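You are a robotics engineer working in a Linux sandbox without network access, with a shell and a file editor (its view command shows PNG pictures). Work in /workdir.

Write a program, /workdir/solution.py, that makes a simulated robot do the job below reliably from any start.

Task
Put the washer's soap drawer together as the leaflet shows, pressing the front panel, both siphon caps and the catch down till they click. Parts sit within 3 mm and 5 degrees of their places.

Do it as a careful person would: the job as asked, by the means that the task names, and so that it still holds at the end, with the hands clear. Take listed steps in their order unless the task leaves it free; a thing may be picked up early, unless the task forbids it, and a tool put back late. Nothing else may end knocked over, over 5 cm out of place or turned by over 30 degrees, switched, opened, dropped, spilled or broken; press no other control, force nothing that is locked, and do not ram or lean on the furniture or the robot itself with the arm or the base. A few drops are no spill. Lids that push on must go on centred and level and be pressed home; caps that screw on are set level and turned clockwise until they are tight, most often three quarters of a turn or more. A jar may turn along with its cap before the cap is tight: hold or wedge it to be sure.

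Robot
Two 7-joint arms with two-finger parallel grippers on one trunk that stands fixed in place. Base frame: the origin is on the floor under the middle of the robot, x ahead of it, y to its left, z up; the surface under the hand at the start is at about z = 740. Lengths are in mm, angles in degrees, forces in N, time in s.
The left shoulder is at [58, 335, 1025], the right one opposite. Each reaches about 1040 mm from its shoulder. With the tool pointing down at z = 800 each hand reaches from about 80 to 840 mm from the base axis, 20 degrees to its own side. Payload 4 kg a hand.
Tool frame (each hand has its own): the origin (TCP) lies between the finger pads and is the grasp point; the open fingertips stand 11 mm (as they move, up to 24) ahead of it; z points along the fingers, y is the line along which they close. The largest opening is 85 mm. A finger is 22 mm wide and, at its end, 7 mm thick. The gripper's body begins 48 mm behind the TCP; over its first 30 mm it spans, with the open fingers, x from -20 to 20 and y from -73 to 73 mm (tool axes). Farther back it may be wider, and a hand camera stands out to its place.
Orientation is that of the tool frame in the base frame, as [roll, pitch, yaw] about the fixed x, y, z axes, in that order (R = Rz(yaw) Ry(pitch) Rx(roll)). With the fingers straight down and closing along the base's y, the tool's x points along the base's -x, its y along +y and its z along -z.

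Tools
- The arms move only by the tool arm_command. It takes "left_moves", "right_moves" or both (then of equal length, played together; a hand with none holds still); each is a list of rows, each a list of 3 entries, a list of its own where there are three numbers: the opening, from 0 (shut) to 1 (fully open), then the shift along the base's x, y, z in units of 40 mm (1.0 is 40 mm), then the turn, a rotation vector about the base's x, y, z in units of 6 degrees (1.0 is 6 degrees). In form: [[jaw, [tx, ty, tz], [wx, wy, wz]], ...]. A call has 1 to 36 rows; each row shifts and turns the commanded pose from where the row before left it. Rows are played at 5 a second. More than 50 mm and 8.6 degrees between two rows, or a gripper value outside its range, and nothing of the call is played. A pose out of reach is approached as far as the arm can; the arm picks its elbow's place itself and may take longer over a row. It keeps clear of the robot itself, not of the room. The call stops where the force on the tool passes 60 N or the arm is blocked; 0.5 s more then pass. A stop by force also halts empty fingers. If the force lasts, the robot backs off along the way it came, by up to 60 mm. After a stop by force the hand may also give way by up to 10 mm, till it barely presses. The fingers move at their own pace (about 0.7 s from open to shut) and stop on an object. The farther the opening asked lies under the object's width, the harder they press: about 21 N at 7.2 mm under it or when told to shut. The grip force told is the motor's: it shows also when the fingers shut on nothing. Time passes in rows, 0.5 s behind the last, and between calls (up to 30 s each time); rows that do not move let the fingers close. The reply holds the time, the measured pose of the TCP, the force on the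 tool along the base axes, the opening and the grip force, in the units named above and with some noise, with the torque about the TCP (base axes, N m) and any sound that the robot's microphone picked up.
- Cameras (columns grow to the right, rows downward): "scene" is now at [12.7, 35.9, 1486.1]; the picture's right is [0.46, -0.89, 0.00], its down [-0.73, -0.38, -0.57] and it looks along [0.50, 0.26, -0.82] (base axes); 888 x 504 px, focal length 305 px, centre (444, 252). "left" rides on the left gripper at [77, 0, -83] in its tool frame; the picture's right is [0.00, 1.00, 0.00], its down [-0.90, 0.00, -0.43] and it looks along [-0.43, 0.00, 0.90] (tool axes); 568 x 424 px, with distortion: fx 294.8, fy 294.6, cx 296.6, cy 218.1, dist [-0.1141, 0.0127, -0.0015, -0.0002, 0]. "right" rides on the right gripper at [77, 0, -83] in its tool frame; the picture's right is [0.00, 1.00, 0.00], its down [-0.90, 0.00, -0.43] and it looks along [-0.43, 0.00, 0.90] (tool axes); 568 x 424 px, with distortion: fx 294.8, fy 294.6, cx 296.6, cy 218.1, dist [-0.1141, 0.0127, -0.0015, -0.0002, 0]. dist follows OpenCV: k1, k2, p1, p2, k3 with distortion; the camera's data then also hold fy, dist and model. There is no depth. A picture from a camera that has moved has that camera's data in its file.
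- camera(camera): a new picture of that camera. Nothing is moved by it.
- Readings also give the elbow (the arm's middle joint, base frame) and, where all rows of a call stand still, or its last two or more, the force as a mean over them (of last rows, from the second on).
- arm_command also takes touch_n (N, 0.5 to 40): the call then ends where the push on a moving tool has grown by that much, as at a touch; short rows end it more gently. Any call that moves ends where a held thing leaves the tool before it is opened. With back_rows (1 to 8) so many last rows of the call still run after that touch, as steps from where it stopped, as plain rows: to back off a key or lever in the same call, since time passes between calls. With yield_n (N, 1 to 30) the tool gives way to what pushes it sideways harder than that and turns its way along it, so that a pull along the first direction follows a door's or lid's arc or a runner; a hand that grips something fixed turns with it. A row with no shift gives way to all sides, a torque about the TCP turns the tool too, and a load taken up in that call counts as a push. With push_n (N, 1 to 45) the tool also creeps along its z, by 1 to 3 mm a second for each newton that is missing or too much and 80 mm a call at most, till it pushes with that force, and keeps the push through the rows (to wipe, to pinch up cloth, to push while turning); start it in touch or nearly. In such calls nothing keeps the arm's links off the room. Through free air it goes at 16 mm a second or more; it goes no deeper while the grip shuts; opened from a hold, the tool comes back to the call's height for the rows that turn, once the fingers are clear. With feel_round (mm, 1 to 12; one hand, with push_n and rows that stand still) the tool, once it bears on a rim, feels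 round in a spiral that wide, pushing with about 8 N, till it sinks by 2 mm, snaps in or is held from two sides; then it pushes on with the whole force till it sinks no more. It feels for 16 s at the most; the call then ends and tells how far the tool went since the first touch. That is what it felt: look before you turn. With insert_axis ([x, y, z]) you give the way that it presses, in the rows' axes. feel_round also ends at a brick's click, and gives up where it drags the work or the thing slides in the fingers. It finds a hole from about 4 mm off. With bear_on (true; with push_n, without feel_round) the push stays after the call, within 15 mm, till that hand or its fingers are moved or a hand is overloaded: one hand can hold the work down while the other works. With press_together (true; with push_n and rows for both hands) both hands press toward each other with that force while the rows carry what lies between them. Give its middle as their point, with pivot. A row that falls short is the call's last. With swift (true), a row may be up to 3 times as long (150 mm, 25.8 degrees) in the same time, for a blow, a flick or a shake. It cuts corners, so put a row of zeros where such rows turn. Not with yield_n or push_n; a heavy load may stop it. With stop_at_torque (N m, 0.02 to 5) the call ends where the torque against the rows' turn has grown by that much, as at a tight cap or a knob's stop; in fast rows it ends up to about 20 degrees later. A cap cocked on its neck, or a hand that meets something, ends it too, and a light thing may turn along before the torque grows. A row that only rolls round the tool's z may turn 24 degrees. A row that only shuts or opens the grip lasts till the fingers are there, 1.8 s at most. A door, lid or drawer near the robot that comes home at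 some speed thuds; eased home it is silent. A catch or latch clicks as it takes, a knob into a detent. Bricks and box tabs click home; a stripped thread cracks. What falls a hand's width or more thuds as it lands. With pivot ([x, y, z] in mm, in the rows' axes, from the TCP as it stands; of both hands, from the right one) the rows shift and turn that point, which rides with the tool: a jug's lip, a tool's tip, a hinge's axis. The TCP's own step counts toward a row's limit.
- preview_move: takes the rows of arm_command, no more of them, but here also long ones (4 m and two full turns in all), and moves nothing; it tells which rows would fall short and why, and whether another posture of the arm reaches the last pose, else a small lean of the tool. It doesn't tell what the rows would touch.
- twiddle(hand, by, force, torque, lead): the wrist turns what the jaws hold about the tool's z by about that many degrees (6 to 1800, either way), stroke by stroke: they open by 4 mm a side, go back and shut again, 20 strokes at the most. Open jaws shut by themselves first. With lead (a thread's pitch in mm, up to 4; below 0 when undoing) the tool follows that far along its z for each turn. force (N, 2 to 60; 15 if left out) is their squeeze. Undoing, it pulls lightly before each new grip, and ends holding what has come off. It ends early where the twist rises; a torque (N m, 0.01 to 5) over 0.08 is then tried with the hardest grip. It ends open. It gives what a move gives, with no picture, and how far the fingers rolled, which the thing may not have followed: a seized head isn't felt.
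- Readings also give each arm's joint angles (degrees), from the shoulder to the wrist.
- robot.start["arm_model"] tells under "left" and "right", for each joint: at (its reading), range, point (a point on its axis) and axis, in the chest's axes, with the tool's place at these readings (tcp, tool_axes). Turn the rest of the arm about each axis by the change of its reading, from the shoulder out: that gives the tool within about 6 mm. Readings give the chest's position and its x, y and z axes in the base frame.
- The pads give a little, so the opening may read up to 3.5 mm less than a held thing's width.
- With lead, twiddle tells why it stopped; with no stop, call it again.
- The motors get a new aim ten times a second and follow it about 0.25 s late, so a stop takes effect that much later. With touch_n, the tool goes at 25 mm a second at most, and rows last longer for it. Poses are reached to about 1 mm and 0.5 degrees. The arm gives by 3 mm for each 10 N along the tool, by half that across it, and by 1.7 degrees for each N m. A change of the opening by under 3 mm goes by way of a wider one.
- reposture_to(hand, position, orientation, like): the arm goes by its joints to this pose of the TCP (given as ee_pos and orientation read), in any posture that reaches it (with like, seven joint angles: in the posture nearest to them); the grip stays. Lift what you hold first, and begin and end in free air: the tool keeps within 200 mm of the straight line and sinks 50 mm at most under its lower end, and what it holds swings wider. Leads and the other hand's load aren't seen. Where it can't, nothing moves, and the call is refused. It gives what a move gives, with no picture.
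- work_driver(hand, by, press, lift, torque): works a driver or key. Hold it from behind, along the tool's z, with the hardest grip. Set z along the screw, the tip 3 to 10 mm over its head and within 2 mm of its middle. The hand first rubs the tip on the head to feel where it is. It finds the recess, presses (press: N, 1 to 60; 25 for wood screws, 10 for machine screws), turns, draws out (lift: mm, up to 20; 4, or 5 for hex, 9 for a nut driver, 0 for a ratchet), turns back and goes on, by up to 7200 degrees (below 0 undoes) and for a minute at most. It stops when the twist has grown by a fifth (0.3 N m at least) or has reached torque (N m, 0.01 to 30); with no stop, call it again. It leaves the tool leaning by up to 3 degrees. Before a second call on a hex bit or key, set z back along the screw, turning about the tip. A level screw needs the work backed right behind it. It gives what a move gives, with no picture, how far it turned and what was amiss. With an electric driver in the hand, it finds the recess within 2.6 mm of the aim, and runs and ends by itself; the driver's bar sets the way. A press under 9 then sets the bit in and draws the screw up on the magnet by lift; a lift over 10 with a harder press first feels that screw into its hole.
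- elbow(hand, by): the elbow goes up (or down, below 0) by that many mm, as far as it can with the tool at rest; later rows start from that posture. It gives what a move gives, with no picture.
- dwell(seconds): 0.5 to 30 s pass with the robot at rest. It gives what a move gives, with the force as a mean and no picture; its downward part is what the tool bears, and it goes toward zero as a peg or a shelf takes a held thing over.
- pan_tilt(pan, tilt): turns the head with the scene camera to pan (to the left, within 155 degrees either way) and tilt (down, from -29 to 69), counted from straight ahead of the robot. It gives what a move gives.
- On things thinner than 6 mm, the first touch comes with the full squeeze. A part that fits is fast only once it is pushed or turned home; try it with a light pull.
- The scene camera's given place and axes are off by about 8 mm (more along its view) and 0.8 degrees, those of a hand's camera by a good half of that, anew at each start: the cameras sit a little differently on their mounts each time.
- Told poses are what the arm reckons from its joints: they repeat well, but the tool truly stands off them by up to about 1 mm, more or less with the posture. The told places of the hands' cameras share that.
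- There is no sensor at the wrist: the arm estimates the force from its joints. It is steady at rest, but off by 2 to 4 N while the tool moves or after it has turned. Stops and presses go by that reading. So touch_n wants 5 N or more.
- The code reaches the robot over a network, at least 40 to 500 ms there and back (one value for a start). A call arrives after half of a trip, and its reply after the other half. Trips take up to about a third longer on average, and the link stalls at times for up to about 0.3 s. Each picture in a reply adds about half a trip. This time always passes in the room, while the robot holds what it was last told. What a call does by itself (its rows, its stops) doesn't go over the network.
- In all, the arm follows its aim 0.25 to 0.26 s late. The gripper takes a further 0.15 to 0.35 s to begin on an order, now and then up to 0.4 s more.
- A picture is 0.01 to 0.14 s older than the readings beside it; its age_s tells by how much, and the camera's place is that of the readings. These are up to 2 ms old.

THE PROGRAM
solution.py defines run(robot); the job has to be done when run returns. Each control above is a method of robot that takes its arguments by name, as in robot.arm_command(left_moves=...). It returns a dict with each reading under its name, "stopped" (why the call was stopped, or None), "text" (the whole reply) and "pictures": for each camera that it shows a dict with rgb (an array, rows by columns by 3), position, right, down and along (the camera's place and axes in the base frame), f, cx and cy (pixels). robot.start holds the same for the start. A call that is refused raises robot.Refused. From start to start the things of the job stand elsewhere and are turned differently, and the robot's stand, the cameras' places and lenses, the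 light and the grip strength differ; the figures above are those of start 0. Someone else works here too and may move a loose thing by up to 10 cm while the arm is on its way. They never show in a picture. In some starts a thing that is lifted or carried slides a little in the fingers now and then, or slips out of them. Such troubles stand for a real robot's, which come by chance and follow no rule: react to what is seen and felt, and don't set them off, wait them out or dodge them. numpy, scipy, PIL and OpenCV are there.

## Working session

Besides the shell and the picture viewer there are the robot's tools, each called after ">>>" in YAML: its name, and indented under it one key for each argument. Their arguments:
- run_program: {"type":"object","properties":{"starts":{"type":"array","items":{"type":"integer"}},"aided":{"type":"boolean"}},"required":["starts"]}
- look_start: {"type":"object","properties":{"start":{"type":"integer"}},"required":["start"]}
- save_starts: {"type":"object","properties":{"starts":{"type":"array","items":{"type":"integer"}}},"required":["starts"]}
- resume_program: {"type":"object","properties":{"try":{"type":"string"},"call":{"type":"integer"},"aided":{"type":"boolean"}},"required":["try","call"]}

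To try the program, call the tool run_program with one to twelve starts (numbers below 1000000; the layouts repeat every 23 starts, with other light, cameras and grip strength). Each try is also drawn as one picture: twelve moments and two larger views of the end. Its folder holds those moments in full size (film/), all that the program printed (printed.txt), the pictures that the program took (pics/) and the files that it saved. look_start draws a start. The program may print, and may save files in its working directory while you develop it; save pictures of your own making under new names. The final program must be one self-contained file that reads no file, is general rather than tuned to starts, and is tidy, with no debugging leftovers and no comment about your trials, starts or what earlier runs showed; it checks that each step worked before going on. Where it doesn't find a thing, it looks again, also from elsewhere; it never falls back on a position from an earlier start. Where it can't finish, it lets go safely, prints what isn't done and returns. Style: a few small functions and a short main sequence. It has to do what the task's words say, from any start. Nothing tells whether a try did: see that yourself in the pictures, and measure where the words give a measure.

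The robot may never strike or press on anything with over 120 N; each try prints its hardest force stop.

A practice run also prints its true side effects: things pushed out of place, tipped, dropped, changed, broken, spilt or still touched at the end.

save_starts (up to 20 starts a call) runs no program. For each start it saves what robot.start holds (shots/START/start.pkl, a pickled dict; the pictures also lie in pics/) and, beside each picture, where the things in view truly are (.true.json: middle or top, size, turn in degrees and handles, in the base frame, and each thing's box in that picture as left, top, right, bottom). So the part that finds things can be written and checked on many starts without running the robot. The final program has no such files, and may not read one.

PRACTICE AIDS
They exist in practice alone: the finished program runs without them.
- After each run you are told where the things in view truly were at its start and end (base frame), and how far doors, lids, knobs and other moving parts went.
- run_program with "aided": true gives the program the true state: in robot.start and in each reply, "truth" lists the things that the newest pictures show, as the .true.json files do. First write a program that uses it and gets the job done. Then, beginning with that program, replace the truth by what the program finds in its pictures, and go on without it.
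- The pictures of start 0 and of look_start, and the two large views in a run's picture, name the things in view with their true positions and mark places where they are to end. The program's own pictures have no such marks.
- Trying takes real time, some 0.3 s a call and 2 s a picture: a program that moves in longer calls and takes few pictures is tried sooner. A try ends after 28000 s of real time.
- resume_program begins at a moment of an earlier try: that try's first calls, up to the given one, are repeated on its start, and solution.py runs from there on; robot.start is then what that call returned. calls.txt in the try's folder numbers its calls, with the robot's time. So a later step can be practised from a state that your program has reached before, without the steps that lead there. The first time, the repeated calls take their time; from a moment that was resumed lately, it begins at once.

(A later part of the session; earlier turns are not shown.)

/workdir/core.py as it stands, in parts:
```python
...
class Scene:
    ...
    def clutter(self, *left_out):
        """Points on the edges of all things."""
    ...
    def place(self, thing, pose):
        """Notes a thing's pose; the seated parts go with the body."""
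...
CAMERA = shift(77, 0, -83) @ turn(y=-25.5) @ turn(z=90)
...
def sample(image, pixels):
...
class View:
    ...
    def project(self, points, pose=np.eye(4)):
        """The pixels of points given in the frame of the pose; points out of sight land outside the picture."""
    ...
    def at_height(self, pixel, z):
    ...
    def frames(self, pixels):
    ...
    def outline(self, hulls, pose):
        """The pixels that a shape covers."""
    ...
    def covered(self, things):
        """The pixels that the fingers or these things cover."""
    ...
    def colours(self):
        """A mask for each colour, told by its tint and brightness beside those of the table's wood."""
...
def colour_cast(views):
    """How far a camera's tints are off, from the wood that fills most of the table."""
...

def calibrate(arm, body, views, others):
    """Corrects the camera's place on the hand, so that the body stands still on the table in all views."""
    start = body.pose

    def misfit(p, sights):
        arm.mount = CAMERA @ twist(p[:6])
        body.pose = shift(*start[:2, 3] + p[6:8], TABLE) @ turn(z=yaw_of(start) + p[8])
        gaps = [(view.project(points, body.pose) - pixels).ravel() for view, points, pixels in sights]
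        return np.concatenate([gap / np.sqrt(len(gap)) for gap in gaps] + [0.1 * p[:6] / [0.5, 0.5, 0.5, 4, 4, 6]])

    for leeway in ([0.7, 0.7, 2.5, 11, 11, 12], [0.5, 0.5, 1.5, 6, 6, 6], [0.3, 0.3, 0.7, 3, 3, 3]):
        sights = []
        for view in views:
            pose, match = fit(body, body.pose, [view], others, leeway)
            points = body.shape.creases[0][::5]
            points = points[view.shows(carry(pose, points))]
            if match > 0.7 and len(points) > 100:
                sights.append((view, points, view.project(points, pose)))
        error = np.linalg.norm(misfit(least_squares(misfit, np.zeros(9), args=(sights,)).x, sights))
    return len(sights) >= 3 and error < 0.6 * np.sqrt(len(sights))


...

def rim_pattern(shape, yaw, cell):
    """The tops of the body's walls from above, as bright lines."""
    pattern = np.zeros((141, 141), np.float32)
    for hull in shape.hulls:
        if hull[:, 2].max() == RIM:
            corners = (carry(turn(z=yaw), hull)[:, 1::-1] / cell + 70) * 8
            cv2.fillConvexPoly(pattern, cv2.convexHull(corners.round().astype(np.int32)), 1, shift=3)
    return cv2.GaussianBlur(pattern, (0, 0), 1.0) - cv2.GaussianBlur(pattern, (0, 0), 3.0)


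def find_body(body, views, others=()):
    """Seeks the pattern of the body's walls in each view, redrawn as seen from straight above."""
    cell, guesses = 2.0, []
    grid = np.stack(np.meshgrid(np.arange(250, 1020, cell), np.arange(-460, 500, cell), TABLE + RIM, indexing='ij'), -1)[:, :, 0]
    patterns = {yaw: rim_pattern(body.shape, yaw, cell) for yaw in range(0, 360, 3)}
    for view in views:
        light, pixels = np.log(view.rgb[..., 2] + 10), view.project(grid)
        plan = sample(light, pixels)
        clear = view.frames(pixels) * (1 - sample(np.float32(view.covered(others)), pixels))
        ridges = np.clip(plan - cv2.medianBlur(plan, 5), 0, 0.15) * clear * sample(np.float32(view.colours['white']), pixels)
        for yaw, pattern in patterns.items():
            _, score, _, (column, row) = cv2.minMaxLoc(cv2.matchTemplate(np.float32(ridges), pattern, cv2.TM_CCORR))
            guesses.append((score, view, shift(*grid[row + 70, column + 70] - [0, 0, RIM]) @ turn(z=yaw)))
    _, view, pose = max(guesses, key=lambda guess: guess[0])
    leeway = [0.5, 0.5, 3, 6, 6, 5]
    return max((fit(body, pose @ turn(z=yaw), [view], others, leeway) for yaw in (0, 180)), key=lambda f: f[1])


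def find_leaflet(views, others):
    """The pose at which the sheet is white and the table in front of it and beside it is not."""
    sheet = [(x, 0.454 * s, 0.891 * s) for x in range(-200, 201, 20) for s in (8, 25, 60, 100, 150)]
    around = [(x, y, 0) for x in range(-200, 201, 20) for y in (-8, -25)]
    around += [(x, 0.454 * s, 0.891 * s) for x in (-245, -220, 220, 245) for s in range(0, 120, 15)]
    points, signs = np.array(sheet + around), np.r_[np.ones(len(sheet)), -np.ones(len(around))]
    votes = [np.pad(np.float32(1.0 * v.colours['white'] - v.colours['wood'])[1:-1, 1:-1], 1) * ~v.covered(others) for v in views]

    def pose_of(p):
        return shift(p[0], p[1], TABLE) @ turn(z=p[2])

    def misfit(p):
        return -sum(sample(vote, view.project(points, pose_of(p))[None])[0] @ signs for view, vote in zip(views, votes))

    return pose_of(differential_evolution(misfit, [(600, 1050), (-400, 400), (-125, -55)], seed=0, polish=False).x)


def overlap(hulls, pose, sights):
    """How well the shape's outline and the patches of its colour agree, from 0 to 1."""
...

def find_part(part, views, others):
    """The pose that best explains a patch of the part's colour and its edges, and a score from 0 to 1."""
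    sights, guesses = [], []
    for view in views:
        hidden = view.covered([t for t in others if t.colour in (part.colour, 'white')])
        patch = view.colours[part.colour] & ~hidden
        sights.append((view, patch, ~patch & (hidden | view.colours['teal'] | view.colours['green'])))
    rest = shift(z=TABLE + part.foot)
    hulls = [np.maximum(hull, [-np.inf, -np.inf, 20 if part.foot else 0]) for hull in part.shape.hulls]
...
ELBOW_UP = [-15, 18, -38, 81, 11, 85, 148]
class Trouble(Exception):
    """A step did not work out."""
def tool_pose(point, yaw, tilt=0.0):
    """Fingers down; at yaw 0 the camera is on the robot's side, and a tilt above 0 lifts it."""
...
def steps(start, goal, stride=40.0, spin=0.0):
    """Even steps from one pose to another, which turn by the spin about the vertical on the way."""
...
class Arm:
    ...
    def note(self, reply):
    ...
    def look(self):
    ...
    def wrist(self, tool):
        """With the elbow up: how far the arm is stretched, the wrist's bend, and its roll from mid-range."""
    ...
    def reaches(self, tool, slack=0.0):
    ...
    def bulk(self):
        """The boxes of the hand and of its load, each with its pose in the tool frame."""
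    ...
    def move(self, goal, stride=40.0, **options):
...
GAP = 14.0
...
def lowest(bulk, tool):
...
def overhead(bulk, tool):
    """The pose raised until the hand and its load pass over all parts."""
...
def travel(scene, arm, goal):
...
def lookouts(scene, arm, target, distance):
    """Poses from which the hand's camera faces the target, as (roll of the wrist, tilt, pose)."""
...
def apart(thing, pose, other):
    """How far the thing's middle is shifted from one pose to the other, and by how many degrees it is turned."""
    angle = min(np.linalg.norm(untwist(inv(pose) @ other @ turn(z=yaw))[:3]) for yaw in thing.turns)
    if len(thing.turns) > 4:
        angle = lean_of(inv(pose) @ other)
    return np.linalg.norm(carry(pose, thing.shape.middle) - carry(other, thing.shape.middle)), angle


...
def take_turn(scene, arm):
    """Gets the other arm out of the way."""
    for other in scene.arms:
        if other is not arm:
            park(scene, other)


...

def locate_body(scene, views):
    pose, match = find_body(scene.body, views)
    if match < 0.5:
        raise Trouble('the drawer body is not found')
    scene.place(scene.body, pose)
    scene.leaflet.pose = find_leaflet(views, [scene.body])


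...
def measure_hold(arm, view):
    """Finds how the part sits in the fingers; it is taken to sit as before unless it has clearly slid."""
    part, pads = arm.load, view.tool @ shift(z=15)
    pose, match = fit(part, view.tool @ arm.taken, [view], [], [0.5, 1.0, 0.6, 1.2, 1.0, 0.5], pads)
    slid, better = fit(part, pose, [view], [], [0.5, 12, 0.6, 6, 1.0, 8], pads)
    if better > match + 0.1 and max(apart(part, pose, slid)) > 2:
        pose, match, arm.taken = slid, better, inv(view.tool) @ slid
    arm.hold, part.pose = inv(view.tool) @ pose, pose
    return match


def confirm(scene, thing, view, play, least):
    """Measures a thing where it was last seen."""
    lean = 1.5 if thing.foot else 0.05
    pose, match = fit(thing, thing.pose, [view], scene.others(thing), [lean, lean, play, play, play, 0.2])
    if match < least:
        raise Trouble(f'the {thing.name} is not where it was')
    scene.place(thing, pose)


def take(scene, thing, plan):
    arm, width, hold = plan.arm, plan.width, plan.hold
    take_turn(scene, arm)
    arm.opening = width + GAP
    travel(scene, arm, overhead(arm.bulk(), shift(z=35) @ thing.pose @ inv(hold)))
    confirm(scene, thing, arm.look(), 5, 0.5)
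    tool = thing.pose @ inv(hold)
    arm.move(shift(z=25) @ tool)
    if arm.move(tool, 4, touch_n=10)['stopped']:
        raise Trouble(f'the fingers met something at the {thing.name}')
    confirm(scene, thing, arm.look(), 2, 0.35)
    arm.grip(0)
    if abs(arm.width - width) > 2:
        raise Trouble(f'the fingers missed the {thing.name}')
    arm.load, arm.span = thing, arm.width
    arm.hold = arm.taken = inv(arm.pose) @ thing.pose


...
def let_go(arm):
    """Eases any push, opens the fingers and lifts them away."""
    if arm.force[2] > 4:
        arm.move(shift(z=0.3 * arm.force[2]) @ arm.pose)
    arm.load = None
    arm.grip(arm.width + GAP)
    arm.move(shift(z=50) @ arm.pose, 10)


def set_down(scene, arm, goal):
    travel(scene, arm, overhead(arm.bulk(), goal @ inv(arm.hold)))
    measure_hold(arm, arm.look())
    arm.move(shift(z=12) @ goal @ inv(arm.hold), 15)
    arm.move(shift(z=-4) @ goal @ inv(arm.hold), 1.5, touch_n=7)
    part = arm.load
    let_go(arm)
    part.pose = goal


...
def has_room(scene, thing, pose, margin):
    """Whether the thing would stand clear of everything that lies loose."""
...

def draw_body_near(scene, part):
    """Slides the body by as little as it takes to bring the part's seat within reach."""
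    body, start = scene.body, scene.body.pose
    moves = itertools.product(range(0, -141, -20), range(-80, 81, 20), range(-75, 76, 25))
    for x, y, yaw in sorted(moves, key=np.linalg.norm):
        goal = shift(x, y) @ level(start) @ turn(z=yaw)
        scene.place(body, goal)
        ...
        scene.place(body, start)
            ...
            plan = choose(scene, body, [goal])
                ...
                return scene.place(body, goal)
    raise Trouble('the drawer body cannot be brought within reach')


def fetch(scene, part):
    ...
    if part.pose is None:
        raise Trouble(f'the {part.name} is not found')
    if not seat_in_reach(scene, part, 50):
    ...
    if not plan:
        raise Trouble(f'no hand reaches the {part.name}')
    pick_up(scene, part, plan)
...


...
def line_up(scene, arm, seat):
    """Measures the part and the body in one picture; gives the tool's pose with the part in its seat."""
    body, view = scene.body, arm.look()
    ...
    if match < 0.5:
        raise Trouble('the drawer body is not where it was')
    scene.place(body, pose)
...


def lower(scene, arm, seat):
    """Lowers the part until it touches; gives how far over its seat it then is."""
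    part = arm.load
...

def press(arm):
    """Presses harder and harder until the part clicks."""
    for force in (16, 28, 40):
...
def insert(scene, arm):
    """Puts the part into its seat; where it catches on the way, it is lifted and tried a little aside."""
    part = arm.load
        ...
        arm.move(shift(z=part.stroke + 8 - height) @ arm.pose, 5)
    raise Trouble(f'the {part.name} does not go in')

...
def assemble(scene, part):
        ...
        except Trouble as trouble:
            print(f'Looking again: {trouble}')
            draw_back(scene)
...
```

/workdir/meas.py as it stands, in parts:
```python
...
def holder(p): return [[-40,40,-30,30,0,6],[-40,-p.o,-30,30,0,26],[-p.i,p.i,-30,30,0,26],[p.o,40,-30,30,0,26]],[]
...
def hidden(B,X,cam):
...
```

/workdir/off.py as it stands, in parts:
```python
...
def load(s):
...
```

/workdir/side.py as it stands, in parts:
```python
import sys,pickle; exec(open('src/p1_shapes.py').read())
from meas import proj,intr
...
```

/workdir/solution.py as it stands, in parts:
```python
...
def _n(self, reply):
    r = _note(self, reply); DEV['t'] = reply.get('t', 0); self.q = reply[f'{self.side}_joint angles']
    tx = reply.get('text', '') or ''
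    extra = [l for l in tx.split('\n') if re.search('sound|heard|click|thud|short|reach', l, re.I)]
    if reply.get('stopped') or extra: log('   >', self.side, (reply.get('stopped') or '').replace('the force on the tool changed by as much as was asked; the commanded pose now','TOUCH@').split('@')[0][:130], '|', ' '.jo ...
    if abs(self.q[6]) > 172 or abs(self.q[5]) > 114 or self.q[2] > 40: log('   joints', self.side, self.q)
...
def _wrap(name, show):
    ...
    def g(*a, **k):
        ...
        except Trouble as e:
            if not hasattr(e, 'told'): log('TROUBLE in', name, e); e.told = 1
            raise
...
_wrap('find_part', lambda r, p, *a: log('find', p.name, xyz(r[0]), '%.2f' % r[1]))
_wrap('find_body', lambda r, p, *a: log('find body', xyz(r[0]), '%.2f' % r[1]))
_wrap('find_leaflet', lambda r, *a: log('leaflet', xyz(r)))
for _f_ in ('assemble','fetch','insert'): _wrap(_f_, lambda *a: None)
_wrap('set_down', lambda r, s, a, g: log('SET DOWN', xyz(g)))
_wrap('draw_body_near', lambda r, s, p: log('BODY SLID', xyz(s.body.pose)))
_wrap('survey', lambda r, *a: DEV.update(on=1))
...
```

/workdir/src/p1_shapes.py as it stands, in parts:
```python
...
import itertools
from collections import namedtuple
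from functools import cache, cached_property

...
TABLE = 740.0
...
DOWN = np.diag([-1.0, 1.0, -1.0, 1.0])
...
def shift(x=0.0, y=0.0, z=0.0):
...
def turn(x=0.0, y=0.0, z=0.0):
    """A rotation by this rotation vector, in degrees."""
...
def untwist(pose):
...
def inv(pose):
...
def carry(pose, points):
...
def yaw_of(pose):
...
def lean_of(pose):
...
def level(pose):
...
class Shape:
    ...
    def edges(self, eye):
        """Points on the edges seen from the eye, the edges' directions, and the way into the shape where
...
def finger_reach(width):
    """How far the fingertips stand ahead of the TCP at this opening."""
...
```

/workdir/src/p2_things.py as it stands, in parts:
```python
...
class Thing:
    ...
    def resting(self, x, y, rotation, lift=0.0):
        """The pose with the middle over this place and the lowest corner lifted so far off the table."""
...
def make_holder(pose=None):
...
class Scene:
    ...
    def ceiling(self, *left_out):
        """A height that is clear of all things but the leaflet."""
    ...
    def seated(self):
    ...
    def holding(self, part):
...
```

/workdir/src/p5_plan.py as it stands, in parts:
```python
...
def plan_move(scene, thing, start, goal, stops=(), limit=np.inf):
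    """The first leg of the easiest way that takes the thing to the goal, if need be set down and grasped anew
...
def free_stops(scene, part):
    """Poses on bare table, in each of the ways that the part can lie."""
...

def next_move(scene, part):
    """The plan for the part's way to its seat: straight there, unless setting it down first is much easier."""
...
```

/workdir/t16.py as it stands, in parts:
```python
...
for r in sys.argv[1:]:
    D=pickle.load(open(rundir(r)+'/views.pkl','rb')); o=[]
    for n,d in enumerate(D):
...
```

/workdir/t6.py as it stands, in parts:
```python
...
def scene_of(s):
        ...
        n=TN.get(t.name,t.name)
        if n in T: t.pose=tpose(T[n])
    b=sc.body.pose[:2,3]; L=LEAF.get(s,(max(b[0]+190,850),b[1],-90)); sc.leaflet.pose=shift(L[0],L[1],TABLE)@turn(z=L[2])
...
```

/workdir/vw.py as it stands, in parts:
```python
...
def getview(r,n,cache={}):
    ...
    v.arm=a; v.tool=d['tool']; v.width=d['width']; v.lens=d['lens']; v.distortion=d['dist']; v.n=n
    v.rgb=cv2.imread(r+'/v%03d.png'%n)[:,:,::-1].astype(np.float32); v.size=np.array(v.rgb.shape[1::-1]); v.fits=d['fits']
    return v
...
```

```bash
cd /workdir; cat > src/p6_steps.py <<'EOF'


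# ---------------------------------------------------------------- looking round

NEAR_AND_FAR = [(470, 245, 1090, 8, 0), (690, 245, 1080, 8, -8)]
ELSEWHERE = [(620, 450, 1060, 50, 0), (560, 130, 1100, -20, -4)]


def apart(thing, pose, other):
    """How far the thing's middle is shifted from one pose to the other, and by how many degrees it is turned."""
    angle = min(np.linalg.norm(untwist(inv(pose) @ other @ turn(z=yaw))[:3]) for yaw in thing.turns)
    if len(thing.turns) > 4:
        angle = lean_of(inv(pose) @ other)
    return np.linalg.norm(carry(pose, thing.shape.middle) - carry(other, thing.shape.middle)), angle


def park(scene, arm):
    if np.linalg.norm((arm.pose - arm.rest)[:3, 3]) > 20:
        travel(scene, arm, arm.rest)


def take_turn(scene, arm):
    """Gets the other arm out of the way."""
    for other in scene.arms:
        if other is not arm:
            park(scene, other)


def get_ready(scene, arm):
    """Brings the arm into the posture with the elbow up."""
    for x, y, z in ((470, 250, 1090), (450, 350, 1090), (400, 300, 1150)):
        pose = tool_pose((x, y * arm.sign, z), 10 * arm.sign)
        angles = Rotation.from_matrix(pose[:3, :3]).as_euler('xyz', degrees=True)
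        with suppress(scene.robot.Refused):
            return arm.note(scene.robot.reposture_to(hand=arm.side, position=pose[:3, 3].tolist(),
                                                     orientation=angles.tolist(), like=ELBOW_UP))
    raise Trouble(f'the {arm.side} arm cannot get into its posture')


def draw_back(scene, arm):
    """Opens empty fingers and lifts the hand clear, also of a part that may have fallen."""
    if not arm.load and arm.opening == 0:
        arm.grip(arm.width + GAP)
    arm.move(overhead(arm.bulk(), arm.pose, scene.ceiling() + 20), 8)


def overview(scene, thorough):
    """Views of the whole table from both hands."""
    views, stations = [], NEAR_AND_FAR + ELSEWHERE * thorough
    for arm in sorted(scene.arms, key=lambda arm: arm.sign * arm.pose[1, 3]):
        arm.opening = 0.0 if arm.load else 85.0
        for x, y, z, yaw, tilt in stations:
            if y < 200:
                take_turn(scene, arm)
            travel(scene, arm, tool_pose((x, y * arm.sign, z), yaw * arm.sign, tilt))
            views.append(arm.look())
        arm.cast = colour_cast(views[-len(stations):])
        if thorough:
            park(scene, arm)
    return views


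def close_ups(scene, target, distance, arm=None):
    """Views of the target from three sides."""
    ways = {a: list(lookouts(scene, a, target, distance)) for a in ([arm] if arm else scene.arms)}
    arm, views = max(ways, key=lambda a: len(ways[a])), []
    if not ways[arm]:
        raise Trouble('no camera gets there')
    take_turn(scene, arm)
    arm.opening = 0.0 if arm.load else 85.0
    for roll in np.array([140, 50, -40]) * arm.sign:
        travel(scene, arm, min(ways[arm], key=lambda way: abs(way[0] - roll) + 2 * abs(way[1] - 12))[2])
        views.append(arm.look())
    return views


def locate_body(scene, views):
    """Each guess is tried with the seated parts where they would then be."""
    body, fits = scene.body, []
    view, pose = guess_body(body, views)
    for guess in [pose, pose @ turn(z=180)] + ([] if body.pose is None else [level(body.pose)]):
        scene.place(body, guess)
        fits.append(fit(body, guess, [view], scene.seated(), [0.5, 0.5, 3, 6, 6, 5]))
    pose, match = max(fits, key=lambda f: f[1])
    scene.place(body, pose)
    if match < 0.6:
        raise Trouble('the drawer body is not found')


def locate_parts(scene, views):
    loose = [part for part in scene.parts if not part.seated and not scene.holding(part)]
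    for part in loose:
        part.pose = None
    for part in sorted(loose, key=lambda part: (part.astray, -part.shape.radius)):
        found = seek(scene, part, views) if part.astray else find_standing(scene, part, views)
        if found.score > 0.22:
            part.pose, part.play = found.pose, found.play
    plates = [part.pose for part in loose if part.pose is not None and part.play is LEANING]
    known = scene.holder.pose is not None
    if len(plates) == 2 or plates and not (known and np.linalg.norm((plates[0] - scene.holder.pose)[:2, 3]) < 28):
        scene.holder.pose = shift(*np.mean(plates, 0)[:2, 3], TABLE) @ turn(z=yaw_of(plates[0]))


def seek(scene, part, views):
    """Looks closely for a part that may have fallen: where its colour shows, else into the body."""
    found, middle = find_fallen(scene, part, views), carry(scene.body.pose, [0, 0, 40])
    for _ in range(3):
        target = carry(found.pose, part.shape.middle) if found.score > 0.05 else middle
        part.pose = found.pose
        close = close_ups(scene, target, 170 + 0.6 * part.shape.radius if found.score > 0.05 else 260)
        found = find_fallen(scene, part, close)
        if found.score > 0.4 and np.linalg.norm(carry(found.pose, part.shape.middle) - target) < 50:
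            break
    part.pose = None
    return found


def survey(scene, thorough):
    for arm in scene.arms:
        draw_back(scene, arm)
    views = overview(scene, thorough)
    scene.edge = find_edge(views)
    locate_body(scene, views)
    scene.leaflet.pose = find_leaflet(views, [scene.body])
    for arm in [arm for arm in scene.arms[::-1] if not arm.calibrated]:
        close = close_ups(scene, carry(scene.body.pose, [0, 0, 40]), 260, arm)
        arm.calibrated = calibrate(arm, scene.body, close + [v for v in views if v.arm is arm], [scene.leaflet])
        if not arm.calibrated:
            raise Trouble('the drawer body is not seen clearly')
        scene.leaflet.pose = find_leaflet(views, [scene.body])
    locate_parts(scene, views)
    scene.views = views


def confirm(scene, thing, view, play, least):
    """Measures a thing where it was last seen."""
    lean, height = thing.play
    pose, match = fit(thing, thing.pose, [view], scene.others(thing), [lean, lean, play, play, play, height])
    if match < least:
        raise Trouble(f'the {thing.name} is not where it was')
    scene.place(thing, pose)


def measure_body(scene, views):
    body = scene.body
    pose, match = fit(body, level(body.pose), views, scene.others(body), [0.15, 0.15, 1.5, 3, 3, 1])
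    if match < 0.5:
        pose, match = fit(body, level(body.pose), views, scene.others(body), [0.15, 0.15, 4, 9, 9, 1])
    if match < 0.5:
        raise Trouble('the drawer body is not where it was')
    scene.place(body, pose)


def measure_hold(arm, view):
    """Finds how the part sits in the fingers; it is taken to sit as before unless it has clearly slid."""
    part, pads = arm.load, view.tool @ shift(z=15)
    pose, match = fit(part, view.tool @ arm.taken, [view], [], [0.5, 1.0, 0.6, 1.2, 1.0, 0.5], pads)
    for play, least in ((1, 0.0), (2, 0.65)):
        slid, better = fit(part, pose, [view], [], [0.5, 12 * play, 0.6, 6 * play, 1.0, 8 * play], pads)
        if better > max(match + 0.1 * play, least) and max(apart(part, pose, slid)) > 2:
            pose, match, arm.taken = slid, better, inv(view.tool) @ slid
    arm.hold, part.pose = inv(view.tool) @ pose, pose


# ---------------------------------------------------------------- picking up and setting down

def come_over(scene, arm, tool):
    take_turn(scene, arm)
    travel(scene, arm, overhead(arm.bulk(), tool, scene.ceiling()))


def take(scene, thing, plan):
    arm = plan.arm
    arm.opening = min(plan.width + GAP, 85)
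    come_over(scene, arm, shift(z=35) @ thing.pose @ inv(plan.hold))
    confirm(scene, thing, arm.look(), 5, 0.45)
    tool = thing.pose @ inv(plan.hold)
    for height, stride, force in ((25, 40, 25), (0, 4, 10)):
        if arm.move(shift(z=height) @ tool, stride, touch_n=force)['stopped'] and (arm.pose - tool)[2, 3] > 1.5:
            raise Trouble(f'the fingers met something at the {thing.name}')
    confirm(scene, thing, arm.look(), 2, 0.3)
    arm.grip(0)
    if abs(arm.width - plan.width) > 2:
        raise Trouble(f'the fingers missed the {thing.name}')
    arm.load, arm.span = thing, arm.width
    arm.hold = arm.taken = inv(arm.pose) @ thing.pose


def pick_up(scene, part, plan):
    take(scene, part, plan)
    plan.arm.move(shift(z=35) @ plan.arm.pose, 10)
    measure_hold(plan.arm, plan.arm.look())


def let_go(arm):
    """Eases any push, opens the fingers and lifts them away."""
    arm.load = None
    if arm.force[2] > 4:
        arm.move(shift(z=0.3 * arm.force[2]) @ arm.pose)
    arm.grip(arm.width + GAP)
    arm.move(shift(z=50) @ arm.pose, 10)


def set_down(scene, arm, goal):
    part = arm.load
    come_over(scene, arm, goal @ inv(arm.hold))
    measure_hold(arm, arm.look())
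    arm.move(shift(z=12) @ goal @ inv(arm.hold), 15, touch_n=15)
    measure_hold(arm, arm.look())
    arm.move(shift(z=-4) @ goal @ inv(arm.hold), 1.5, touch_n=7)
    let_go(arm)
    part.pose, part.play, part.astray = goal, FLAT, lean_of(goal) > 1


def set_aside(scene, arm):
    """Sets the part in hand down on the table, if there is a way to."""
    part = arm.load
    plan = next(filter(None, (plan_move(scene, part, part.pose, stop) for stop in free_stops(scene, part))), None)
    if plan:
        set_down(scene, arm, plan.goal)


def seat_in_reach(scene, part, cost, margin):
    """Whether the part has room in its seat, and a hand can work there at less than this cost."""
    seat, loose = scene.seat(part), scene.clutter(part, scene.body, *scene.seated())
    return has_room(part, seat, loose, margin) and plan_move(scene, part, seat, seat, limit=cost)


def draw_body_near(scene, part):
    """Slides the body by as little as it takes to bring the part's seat within reach."""
    body, start, loose = scene.body, scene.body.pose, scene.clutter(scene.body, *scene.seated())
    moves = itertools.product(range(0, -141, -20), range(-80, 81, 20), range(-75, 76, 25))
    for x, y, yaw in sorted(moves, key=np.linalg.norm)[1:]:
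        goal = shift(x, y) @ level(start) @ turn(z=yaw)
        if goal[0, 3] > scene.edge + 100 and all(has_room(body, pose, loose, 4) for pose in steps(start, goal, 10)):
            scene.place(body, goal)
            suits = seat_in_reach(scene, part, 22, 8)
            scene.place(body, start)
            plan = suits and plan_move(scene, body, start, goal)
            if plan:
                take(scene, body, plan)
                plan.arm.move(goal @ inv(plan.arm.hold), 4, touch_n=25)
                return let_go(plan.arm)
    raise Trouble('the drawer body cannot be brought within reach')


# ---------------------------------------------------------------- putting in

def line_up(scene, arm, seat):
    """Measures the part and the body in one picture; gives the tool's pose with the part in its seat."""
    view = arm.look()
    measure_hold(arm, view)
    measure_body(scene, [view])
    return scene.body.pose @ seat @ inv(arm.hold)


def lower(scene, arm, seat):
    """Lowers the part until it touches; gives how far over its seat it then is."""
    part = arm.load
    for height in (8, 5, 3):
        arm.move(shift(z=part.stroke + height) @ line_up(scene, arm, seat), 8)
    home = line_up(scene, arm, seat)
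    if not arm.move(shift(z=part.stroke - 5) @ home, 1, touch_n=7)['stopped']:
        arm.move(home @ arm.hold @ shift(0, part.nudge, -4) @ inv(arm.hold), 1.5, touch_n=8)
    return (arm.pose - home)[2, 3]


def press(arm):
    """Presses harder and harder until the part clicks."""
    for force in (16, 28, 40):
        if not arm.clicked:
            arm.move(shift(z=-4 - force / 2.5) @ arm.pose, 1, touch_n=float(np.clip(force - arm.force[2], 5, 40)))
    return arm.clicked


def insert(scene, arm, goal):
    """Puts the part into its seat; where it catches on the way, it is lifted and tried a little aside."""
    part, seat = arm.load, inv(scene.body.pose) @ goal
    come_over(scene, arm, goal @ inv(arm.hold))
    for aside in ((0, 0), (0, 0), (0, 0.9), (0, -0.9), (0.9, 0), (-0.9, 0)):
        arm.clicked = False
        height = lower(scene, arm, seat @ shift(*aside))
        if height < (part.stroke - 7 if part.clicks else 2.5):
            part.seated = press(arm) if part.clicks else True
            let_go(arm)
            return check_seats(scene, [part], [arm.look()])
        arm.move(shift(z=part.stroke + 8 - height) @ arm.pose, 5)
    set_aside(scene, arm)
    part.astray = True
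    raise Trouble(f'the {part.name} does not go in')


def check_seats(scene, parts, views):
    """Makes sure that the parts which only lie in their seats are seen there."""
    measure_body(scene, views)
    for part in [part for part in parts if not part.clicks]:
        pose, match = fit(part, part.pose, views, scene.others(part), [2, 2, 3, 7, 7, 1])
        distance, angle = apart(part, part.pose, pose)
        if match < 0.15 or distance > 5 or angle > 6:
            part.seated, part.astray = False, True
            raise Trouble(f'the {part.name} is not seen in its place')


def has_entered(scene, part):
    """Whether a part that is not in hand is in its seat, or so far on its way that a press will do."""
    x, y, z = carry(inv(scene.seat(part)) @ part.pose, part.shape.middle) - part.shape.middle
    upright = apart(part, scene.seat(part), part.pose)[1] < (8 if part.clicks else 4)
    return upright and np.hypot(x, y) < (4.5 if part.clicks else 2.5) and z < (part.stroke - 4 if part.clicks else 2.5)


def tamp(scene, part):
    """Presses a part home with the shut fingertips. One that is down and gives no more had clicked before."""
    seat = scene.seat(part)
    plan = plan_move(scene, part, seat, seat)
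    if plan is None:
        raise Trouble(f'no hand reaches the {part.name}')
    arm, tool, top = plan.arm, seat @ inv(plan.hold), [*part.grips[0].point[:2], part.shape.corners[:, 2].max()]
    tip = min(carry(tool, [(x, 0, finger_reach(0)) for x in (0, -11, 11)]), key=lambda point: round(point[2] - tool[2, 3]))
    arm.opening, arm.clicked = 0.0, False
    come_over(scene, arm, shift(*carry(seat, top) - tip) @ shift(z=part.stroke) @ tool)
    measure_body(scene, [arm.look()])
    home = shift(*carry(scene.seat(part), top) - tip) @ tool
    arm.move(shift(z=part.stroke + 3) @ home, 8)
    arm.move(shift(z=-4) @ home, 1.5, touch_n=8)
    part.seated = press(arm) or abs((arm.pose - home)[2, 3] + 0.3 * arm.force[2]) < 2
    arm.move(shift(z=50) @ arm.pose, 10)
    if not part.seated:
        part.astray = True
        raise Trouble(f'the {part.name} does not click')


# ---------------------------------------------------------------- the job

def advance(scene, part):
    """Does the next thing that brings the part nearer to its seat."""
    if part.pose is None:
        part.astray = True
        raise Trouble(f'the {part.name} is not found')
    if scene.holding(part):
        plan = next_move(scene, part)
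        (insert if plan.direct else set_down)(scene, plan.arm, plan.goal)
    elif has_entered(scene, part) and part.clicks:
        tamp(scene, part)
    elif has_entered(scene, part):
        part.seated = True
    elif seat_in_reach(scene, part, 50, 2.5):
        pick_up(scene, part, next_move(scene, part))
    else:
        scene.views = []
        draw_body_near(scene, part)


def assemble(scene):
    """Works on the first part that is missing and looks the drawer over at the end. After any trouble the
    table is surveyed anew, from more sides if the trouble stays."""
    troubles = Counter()
    for _ in range(150):
        part = next((part for part in scene.parts if not part.seated), None)
        try:
            if not scene.views:
                survey(scene, troubles[part] > 1)
            elif part:
                advance(scene, part)
            else:
                return check_seats(scene, scene.parts, close_ups(scene, carry(scene.body.pose, [0, 0, 50]), 260))
        except Trouble as trouble:
            troubles[part] += 1
            if troubles[part] == 10:
                raise
            print(f'Looking again: {trouble}')
            scene.views = []
            if part and troubles[part] > 2:
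                part.astray = True
    raise Trouble('the work does not come to an end')


def clear_hand(scene, arm):
    """Sets down what the hand still holds and takes the hand away."""
    with suppress(Trouble):
        draw_back(scene, arm)
        if arm.load:
            set_aside(scene, arm)
    with suppress(Trouble):
        if arm.load:
            arm.move(shift(z=TABLE - 3 - lowest(arm.bulk(), arm.pose)) @ arm.pose, 3, touch_n=7)
            let_go(arm)
    with suppress(Trouble):
        park(scene, arm)


def run(robot):
    scene = Scene(robot)
    try:
        for arm in scene.arms:
            get_ready(scene, arm)
        assemble(scene)
    except (Trouble, robot.Refused) as trouble:
        missing = ', '.join(part.name for part in scene.parts if not part.seated) or 'the last check'
        print(f'Stopped because {trouble}. Not done: {missing}.')
    for arm in sorted(scene.arms, key=lambda arm: not arm.load):
        clear_hand(scene, arm)
EOF
python3 - <<'EOF'
p='src/p1_shapes.py'; s=open(p).read()
s=s.replace("from collections import namedtuple\n","from collections import Counter, namedtuple\nfrom contextlib import suppress\n"); open(p,'w').write(s)
p='src/p3_see.py'; s=open(p).read()
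s=s.replace('''def find_body(body, views, others=()):
    """Seeks the pattern of the body's walls in each view, redrawn as seen from straight above."""''','''def guess_body(body, views):
    """Seeks the pattern of the body's walls in each view, redrawn as seen from straight above."""''')
s=s.replace("np.float32(view.covered(others)), pixels))\n        ridges","np.float32(view.covered([])), pixels))\n        ridges")
a=s.index("    _, view, pose = max(guesses"); b=s.index('def find_leaflet(')
s=s[:a]+'''    return max(guesses, key=lambda guess: guess[0])[1:]


def find_edge(views):
    """Where the table begins: at the sharpest step from the pale floor to the wood."""
    xs, darker = np.arange(260, 520, 3.0), 0
    grid = np.stack(np.meshgrid(xs, np.arange(-550, 551, 10), TABLE, indexing='ij'), -1)[:, :, 0]
    for view in views:
        pixels = view.project(grid)
        light, seen = sample(np.log(view.rgb[..., 2] + 10), pixels), view.frames(pixels)
        darker = darker + (np.clip(light[:-2] - light[2:], 0, 0.3) * seen[:-2] * seen[2:]).sum(1)
    return xs[1 + darker.argmax()]


'''+s[b:]
a=s.index('def find_part(')
s=s[:a]+'''def sights_of(part, views, others):
    """For each view the patches of the part's colour, and the pixels where it could be hidden."""
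    pale = [thing for thing in others if thing.colour in (part.colour, 'white')]
    alike = [thing for thing in pale if thing.colour == part.colour or thing.name == 'leaflet']
    for view in views:
        patch = view.colours[part.colour] & ~view.covered(alike if part.astray and part.colour != 'grey' else pale)
        yield view, patch, ~patch & (view.covered(pale) | view.colours['teal'] | view.colours['green'])


def guess_poses(scene, part, sights, hulls, rests, lifts):
    """For each patch, rest and height the likeliest (x, y, yaw, height, lean about x, lean about y)."""
    for (view, patch, _), rest, lift in itertools.product(sights, rests, lifts):
        _, _, sizes, middles = cv2.connectedComponentsWithStats(np.uint8(patch))
        height = carry(part.resting(0, 0, turn(*rest), lift), np.vstack(hulls))[:, 2].mean()
        for area, middle in [(area, middle) for area, middle in zip(sizes[1:, 4], middles[1:]) if area > 30]:
            x, y, _ = view.at_height(middle, height)
            expected = max(1, view.outline(hulls, part.resting(x, y, turn(*rest), lift)).sum())
            if scene.edge < x < 1100 and abs(y) < 620 and 0.2 < area / expected < 4:
                yield [(rest, np.array([x, y, yaw, lift, 0, 0])) for yaw in range(0, 360, 15)]


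def search(scene, part, views, rests, lifts, play, flips):
    """The pose that best explains the patches of the part's colour and then its edges."""
    others, free = scene.others(part), 6 if play is PERCHED else 3
    sights = list(sights_of(part, views, others))
    hulls = [np.maximum(hull, [-np.inf, -np.inf, 20 if play is LEANING else 0]) for hull in part.shape.hulls]

    def pose_of(rest, p, flip=UPRIGHT):
        return part.resting(p[0], p[1], turn(z=p[2]) @ turn(*p[4:]) @ turn(*rest) @ turn(*flip), abs(p[3]))

    def misfit(guess):
        return -overlap(hulls, pose_of(*guess), sights)

    def refined(guess):
        rest, p = guess
        result = minimize(lambda q: misfit((rest, np.r_[q, p[free:]])), p[:free], method='Nelder-Mead', options=dict(
            initial_simplex=p[:free] + np.eye(free + 1, free) * 1.5 * (free + 2), xatol=0.3, fatol=0.005))
        for flip in flips:
            pose = pose_of(rest, np.r_[result.x, p[free:]], flip)
            around = others + [make_holder(level(pose))] * (play is LEANING)
            lean, height = play if play is PERCHED else FLAT
            pose, match = fit(part, pose, views, around, [2 * lean, 2 * lean, 3, 5, 5, 2 * height])
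            yield Found(-result.fun * match, pose, play)

    guesses = sorted((min(turned, key=misfit) for turned in guess_poses(scene, part, sights, hulls, rests, lifts)), key=misfit)
    return best_of(found for guess in guesses[:2 + 2 * len(rests)] for found in refined(guess))


def best_of(finds):
    return max(finds, key=lambda found: found.score, default=Found(0.0, None, FLAT))


def find_standing(scene, part, views):
    return search(scene, part, views, [UPRIGHT], [part.foot], LEANING if part.foot else FLAT, FLIPS[:2])


def find_fallen(scene, part, views):
    """Seeks the part standing, lying on the table, and lying anyhow in or on other things; the plainer
    explanation wins unless another fits clearly better."""
    rests = part.rests[:3]
    finds = [find_standing(scene, part, views), search(scene, part, views, rests, [0], FLAT, FLIPS),
             search(scene, part, views, {UPRIGHT, *rests}, [4, 30, 56], PERCHED, FLIPS)]
    return best_of(found._replace(score=found.score * bias) for found, bias in zip(finds, (1.08, 1.0, 0.9)))
'''
s=s.replace('''def rim_pattern(''','''Found = namedtuple('Found', 'score pose play')
FLIPS = [UPRIGHT, (0, 0, 180), (180, 0, 0), (0, 180, 0)]


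def rim_pattern(''')
open(p,'w').write(s)
EOF
cat > dev.py <<'EOF'


# ================= dev hooks
import pickle, re, time, traceback
np.set_printoptions(precision=1, suppress=True, linewidth=200)
LOG = open('log.txt', 'w')
DEV = dict(n=0, views=[], scene=None, t=0, quiet=0)
def log(*a): print('%6.1f' % DEV['t'], *a, file=LOG, flush=True)
_note = Arm.note
def _n(self, reply):
    r = _note(self, reply); DEV['t'] = reply.get('t', 0); self.q = reply[f'{self.side}_joint angles']; DEV['truth'] = reply.get('truth') or DEV.get('truth')
    tx = reply.get('text', '') or ''
    extra = [l for l in tx.split('\n') if re.search('sound|heard|click|thud|short|reach', l, re.I)]
    if reply.get('stopped') or extra: log('   >', self.side, (reply.get('stopped') or '').replace('the force on the tool changed by as much as was asked; the commanded pose now','TOUCH@').split('@')[0][:130], '|', ' '.join(extra)[:200], 'F', self.force)
    if abs(self.q[6]) > 172 or abs(self.q[5]) > 114 or self.q[2] > 40: log('   joints', self.side, self.q)
    return r
Arm.note = _n
_follow = Arm.follow
def _fo(self, poses, **o):
    try: r = _follow(self, poses, **o)
    except Trouble: log('SLIP', self.side, self.pose[:3, 3], 'from', poses[0][:3, 3], 'to', poses[-1][:3, 3], 'w', self.width); raise
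    e = untwist(inv(poses[-1]) @ self.pose)
    if not r['stopped'] and abs(e).max() > 3 and not o: log('   off', self.side, e, np.round(self.wrist(poses[-1])))
    return r
Arm.follow = _fo
_look = Arm.look
def _l(self):
    v = _look(self); v.n = DEV['n']; DEV['n'] += 1
    DEV['views'].append(dict(side=self.side, tool=v.tool, width=v.width, lens=v.lens, dist=v.distortion, mount=self.mount, cast=self.cast, fits=[], t=DEV['t']))
    cv2.imwrite('v%03d.png' % v.n, np.uint8(v.rgb[:, :, ::-1]))
    return v
Arm.look = _l
_fit = fit
def fit(thing, pose, views, others, leeway, pivot=None):
    p, m = _fit(thing, pose, views, others, leeway, pivot)
    if DEV['quiet']: return p, m
    pv = shift(*carry(pose, thing.shape.middle)) if pivot is None else pivot
    if DEV.get('on'): log('   fit', thing.name, 'v', [v.n for v in views], untwist(inv(pv) @ p @ inv(pose) @ pv), '%.2f' % m)
    for v in views: DEV['views'][v.n]['fits'].append(dict(name=thing.name, start=pose, pose=p, match=m, leeway=leeway, pivot=pivot, others=[(t.name, t.pose) for t in others], mount=v.arm.mount))
    return p, m
def _wrap(name, show, quiet=0):
    f = globals()[name]
    def g(*a, **k):
        DEV['quiet'] += quiet; t0 = time.process_time()
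        try: r = f(*a, **k)
        except Trouble as e:
            if not hasattr(e, 'told'): log('TROUBLE in', name, e); e.told = 1
            raise
        finally: DEV['quiet'] -= quiet
        DEV['cpu'] = time.process_time() - t0
        show(r, *a, **k); return r
    globals()[name] = g
def xyz(p): return None if p is None else np.r_[p[:3, 3], yaw_of(p), lean_of(p)]
def _found(tag):
    def show(r, sc, p, views):
        if DEV['quiet']: return
        log(tag, p.name, xyz(r.pose), '%.2f' % r.score, r.play, [v.n for v in views], 'cpu %.0f' % DEV['cpu'])
        for v in views:
            if tag == 'FALLEN': DEV['views'][v.n]['fits'].append(dict(name=p.name, start=r.pose, pose=r.pose, match=r.score, leeway=[], pivot=None, others=[(t.name, t.pose) for t in sc.others(p)], mount=v.arm.mount, edge=sc.edge))
    return show
_wrap('calibrate', lambda r, arm, body, *a: log('cal', arm.side, r, untwist(inv(CAMERA) @ arm.mount), xyz(body.pose)))
_wrap('find_standing', _found('find'), 1); _wrap('find_fallen', _found('FALLEN'), 1)
_wrap('locate_body', lambda r, s, v: log('find body', xyz(s.body.pose), 'edge', s.edge))
_wrap('find_leaflet', lambda r, *a: log('leaflet', xyz(r)))
for _f_ in ('advance', 'insert', 'check_seats'): _wrap(_f_, lambda *a: None)
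_wrap('lower', lambda r, s, a, *k: log('  down %.1f' % r, 'F', a.force, 'w', a.width))
_wrap('press', lambda r, a: log('  press', r, 'F', a.force))
_wrap('tamp', lambda r, s, p: log('TAMPED', p.name))
_wrap('next_move', lambda r, s, p: log('PLAN', p.name, 'held' if s.holding(p) else 'pick', r.arm.side, 'w%.0f cost %.0f' % (r.width, r.cost), 'tilts %.0f %.0f' % (lean_of(p.pose @ inv(r.hold) @ DOWN), lean_of(r.goal @ inv(r.hold) @ DOWN)), 'seat' if r.direct else xyz(r.goal), 'cpu %.0f' % DEV['cpu']))
_wrap('set_down', lambda r, s, a, g: log('SET DOWN', xyz(g)))
_wrap('draw_body_near', lambda r, s, p: log('BODY SLID', xyz(s.body.pose), 'cpu %.0f' % DEV['cpu']))
_wrap('survey', lambda r, *a: DEV.update(on=1))
_wrap('pick_up', lambda r, s, p, plan: log('  held', plan.arm.width, untwist(inv(plan.hold) @ plan.arm.hold)))
_run = run
def run(robot):
    try: _run(robot)
    except Exception: log(traceback.format_exc()); print(traceback.format_exc()[-250:])
    pickle.dump(DEV['views'], open('views.pkl', 'wb')); log('END cpu', round(time.process_time()))
EOF
cat > dry.py <<'EOF'
"""kinematic dry run over the layouts"""
from t6 import *
import core
class V: bare=lambda s,g:True
def follow(self,poses,**o):
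    for p in poses:
        if not self.reaches(p,14): OUT.append('!reach%s'%np.round(self.wrist(p))); break
    self.pose=poses[-1]; self.width=self.opening
    if self.load: self.load.pose=self.pose@self.hold; self.width=self.span
    return dict(stopped=None)
Arm.follow=follow; Arm.look=lambda s:None
core.confirm=core.measure_hold=core.check_seats=lambda *a:None
_take=core.take
def take(scene,thing,plan):
    arm,width,hold=plan[1:4]
    OUT.append('%s%s%d/%d%s'%(thing.name[0]+thing.name.split()[-1][:2],arm.side[0].upper(),round(lean_of(thing.pose@inv(hold)@DOWN)),width,'' if plan.direct else '>%d'%round(lean_of(plan.goal))))
    g=Arm.grip
    def grip(s,o): s.opening=o; s.width=width if o==0 else o
    Arm.grip=grip
    try: _take(scene,thing,plan)
    finally: Arm.grip=g
core.take=take
def survey(scene,thorough):
    for arm in scene.arms: draw_back(scene,arm)
    cc=core.colour_cast; core.colour_cast=lambda v:0; overview(scene,True); core.colour_cast=cc
    for arm in scene.arms[::-1]: close_ups(scene,carry(scene.body.pose,[0,0,40]),260,arm)
    scene.views=[V()]; scene.edge=380; scene.place(scene.body,scene.body.pose)
core.survey=survey
def insert(scene,arm,goal):
    part=arm.load
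    come_over(scene,arm,goal@inv(arm.hold)); arm.move(goal@inv(arm.hold)); let_go(arm); part.seated=True; scene.place(scene.body,scene.body.pose)
core.insert=insert
def say(s): raise SystemError(s)
core.print=say
def dry(sc):
    for p in sc.parts:
        if p.foot and lean_of(p.pose)<5: p.play=LEANING
    for a in sc.arms: a.pose=tool_pose((470,250*a.sign,1090),10*a.sign)
    assemble(sc)
    for a in sc.arms: park(sc,a)
OUT=[]
if __name__=='__main__':
  for s in (map(int,sys.argv[1:]) if sys.argv[1:] else range(23)):
    sc=scene_of(s); OUT.clear(); t0=time.time()
    try: dry(sc)
    except (Trouble,SystemError) as e: OUT.append('TROUBLE '+str(e))
    print(s,' '.join(OUT),round(time.time()-t0,1))
EOF
sed -i "s/if n in T: t.pose=tpose(T\[n\])/if n in T: t.pose=tpose(T[n])@turn(z=90*(t is sc.holder))/" t6.py
timeout 550 python3 -u dry.py 2>&1 | cut -c1-200
```

```text
0 fpaL0/20 ycaL16/20 bcaL0/20 ygrR0/6 bgrL0/6 pcoR16/26 lgaR0/26 tsiR0/4 rcaL0/40 2.4
1 dboL16/3 fpaL0/20 ycaR24/20 bcaL0/20 ygrL0/6 bgrL0/6 pcoR24/26 lgaR40/26 tsiL0/4 rcaL0/40 3.3
2 fpaL0/20 ycaR0/20>0 ycaL0/20 bcaL8/20 ygrR0/6>0 ygrL0/6 bgrL0/6 pcoL8/26 lgaR0/26 tsiL8/4 rcaL0/30 8.1
3 fpaL16/20 ycaR0/20 bcaL0/20 ygrL0/6 bgrL0/6 pcoR0/26 lgaR0/26 tsiR8/30 rcaL0/30 1.8
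4 fpaL8/20 ycaL16/20 bcaL8/20 ygrR0/6 bgrL0/6 pcoL0/26 lgaL0/26 tsiL8/4 rcaL16/40 2.1
5 fpaL0/20 ycaL24/20 bcaL0/20 ygrL24/6 bgrL16/30 pcoR40/26 lgaR24/26 tsiR0/4 rcaL8/30 2.5
6 fpaL0/20 ycaR16/20 bcaL0/20 ygrR56/6 bgrL0/6 pcoR0/26 lgaR8/4 tsiR0/4 rcaL0/30 2.6
7 fpaL0/20 ycaR24/20 bcaL0/20 ygrL16/6 bgrL0/6 pcoR56/4 lgaR24/26 tsiL0/4 rcaL16/30 2.4
8 dboL16/3 fpaL16/20 ycaR16/20 bcaL0/20 ygrL0/6 bgrL0/6 pcoR8/26 lgaL16/4 tsiR24/30 rcaL0/30 2.4
9 fpaL0/20 ycaR8/20 bcaL8/20 ygrR8/6 bgrR0/30 pcoR16/26 lgaR16/26 tsiR0/4 rcaL16/30 2.1
10 fpaL24/20 ycaL8/20 bcaL8/20 ygrR16/30 bgrR0/6 pcoR16/26 lgaR8/26 tsiR16/4 rcaL0/30 1.9
11 fpaL0/20 ycaR0/20 bcaL0/20 ygrR0/6 bgrR8/6 pcoR0/26 lgaR0/26 tsiR0/4 rcaL0/30 1.7
12 fpaL0/20 ycaR0/20 bcaL0/20 ygrR0/6 bgrL0/6 pcoR8/4 lgaR16/4 tsiR0/4 rcaR0/30 1.8
13 fpaL8/20 ycaR16/20 bcaL8/20 ygrL8/6 bgrL0/6 pcoR24/26 lgaR16/26 tsiR8/4 rcaL0/30 1.8
14 fpaL0/20 ycaR0/20 bcaL16/20 ygrR0/6 bgrL0/6 pcoR0/26 lgaR0/26 tsiR0/4 rcaR0/30 2.6
15 fpaL0/20>0 fpaL40/20 ycaR0/20 bcaL8/20 ygrL0/6 bgrL8/6 pcoR0/26 lgaR0/26 tsiR16/4 rcaL0/30 4.1
16 fpaL0/20 ycaR24/20 bcaL16/20 ygrL8/30 bgrL0/6 pcoR8/26 lgaR0/26 tsiR8/4 rcaL0/30 2.4
17 fpaL0/20 ycaR0/20 bcaL0/20 ygrR0/6 bgrL0/6 pcoR0/26 lgaR8/26 tsiR0/4 rcaL0/30 1.7
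18 dboL0/3 fpaL8/20 ycaR8/20 bcaL0/20 ygrL0/6 bgrL0/6 pcoR8/26 lgaR24/26 tsiR24/30 rcaL0/30 2.4
19 fpaL0/20>0 fpaL0/20 ycaR8/20 bcaL0/20 ygrL0/6 bgrL0/6 pcoR24/4 lgaR40/4 tsiL0/4 rcaL0/30 3.9
20 fpaL0/20 ycaL16/20 bcaL0/20 ygrL0/6 bgrL0/30 pcoL24/4 lgaL16/4 tsiL0/4 rcaL0/30 1.6
21 fpaL0/20>0 fpaR16/20 ycaR8/20 bcaR24/20 ygrR0/30 bgrR0/6 pcoR0/26 lgaR0/26 tsiR16/4 rcaL0/30 3.6
22 fpaL8/20 ycaR16/20 bcaL0/20 ygrR16/6 bgrL0/6 pcoR8/26 lgaR0/26 tsiR0/4 rcaL0/30 1.8
```

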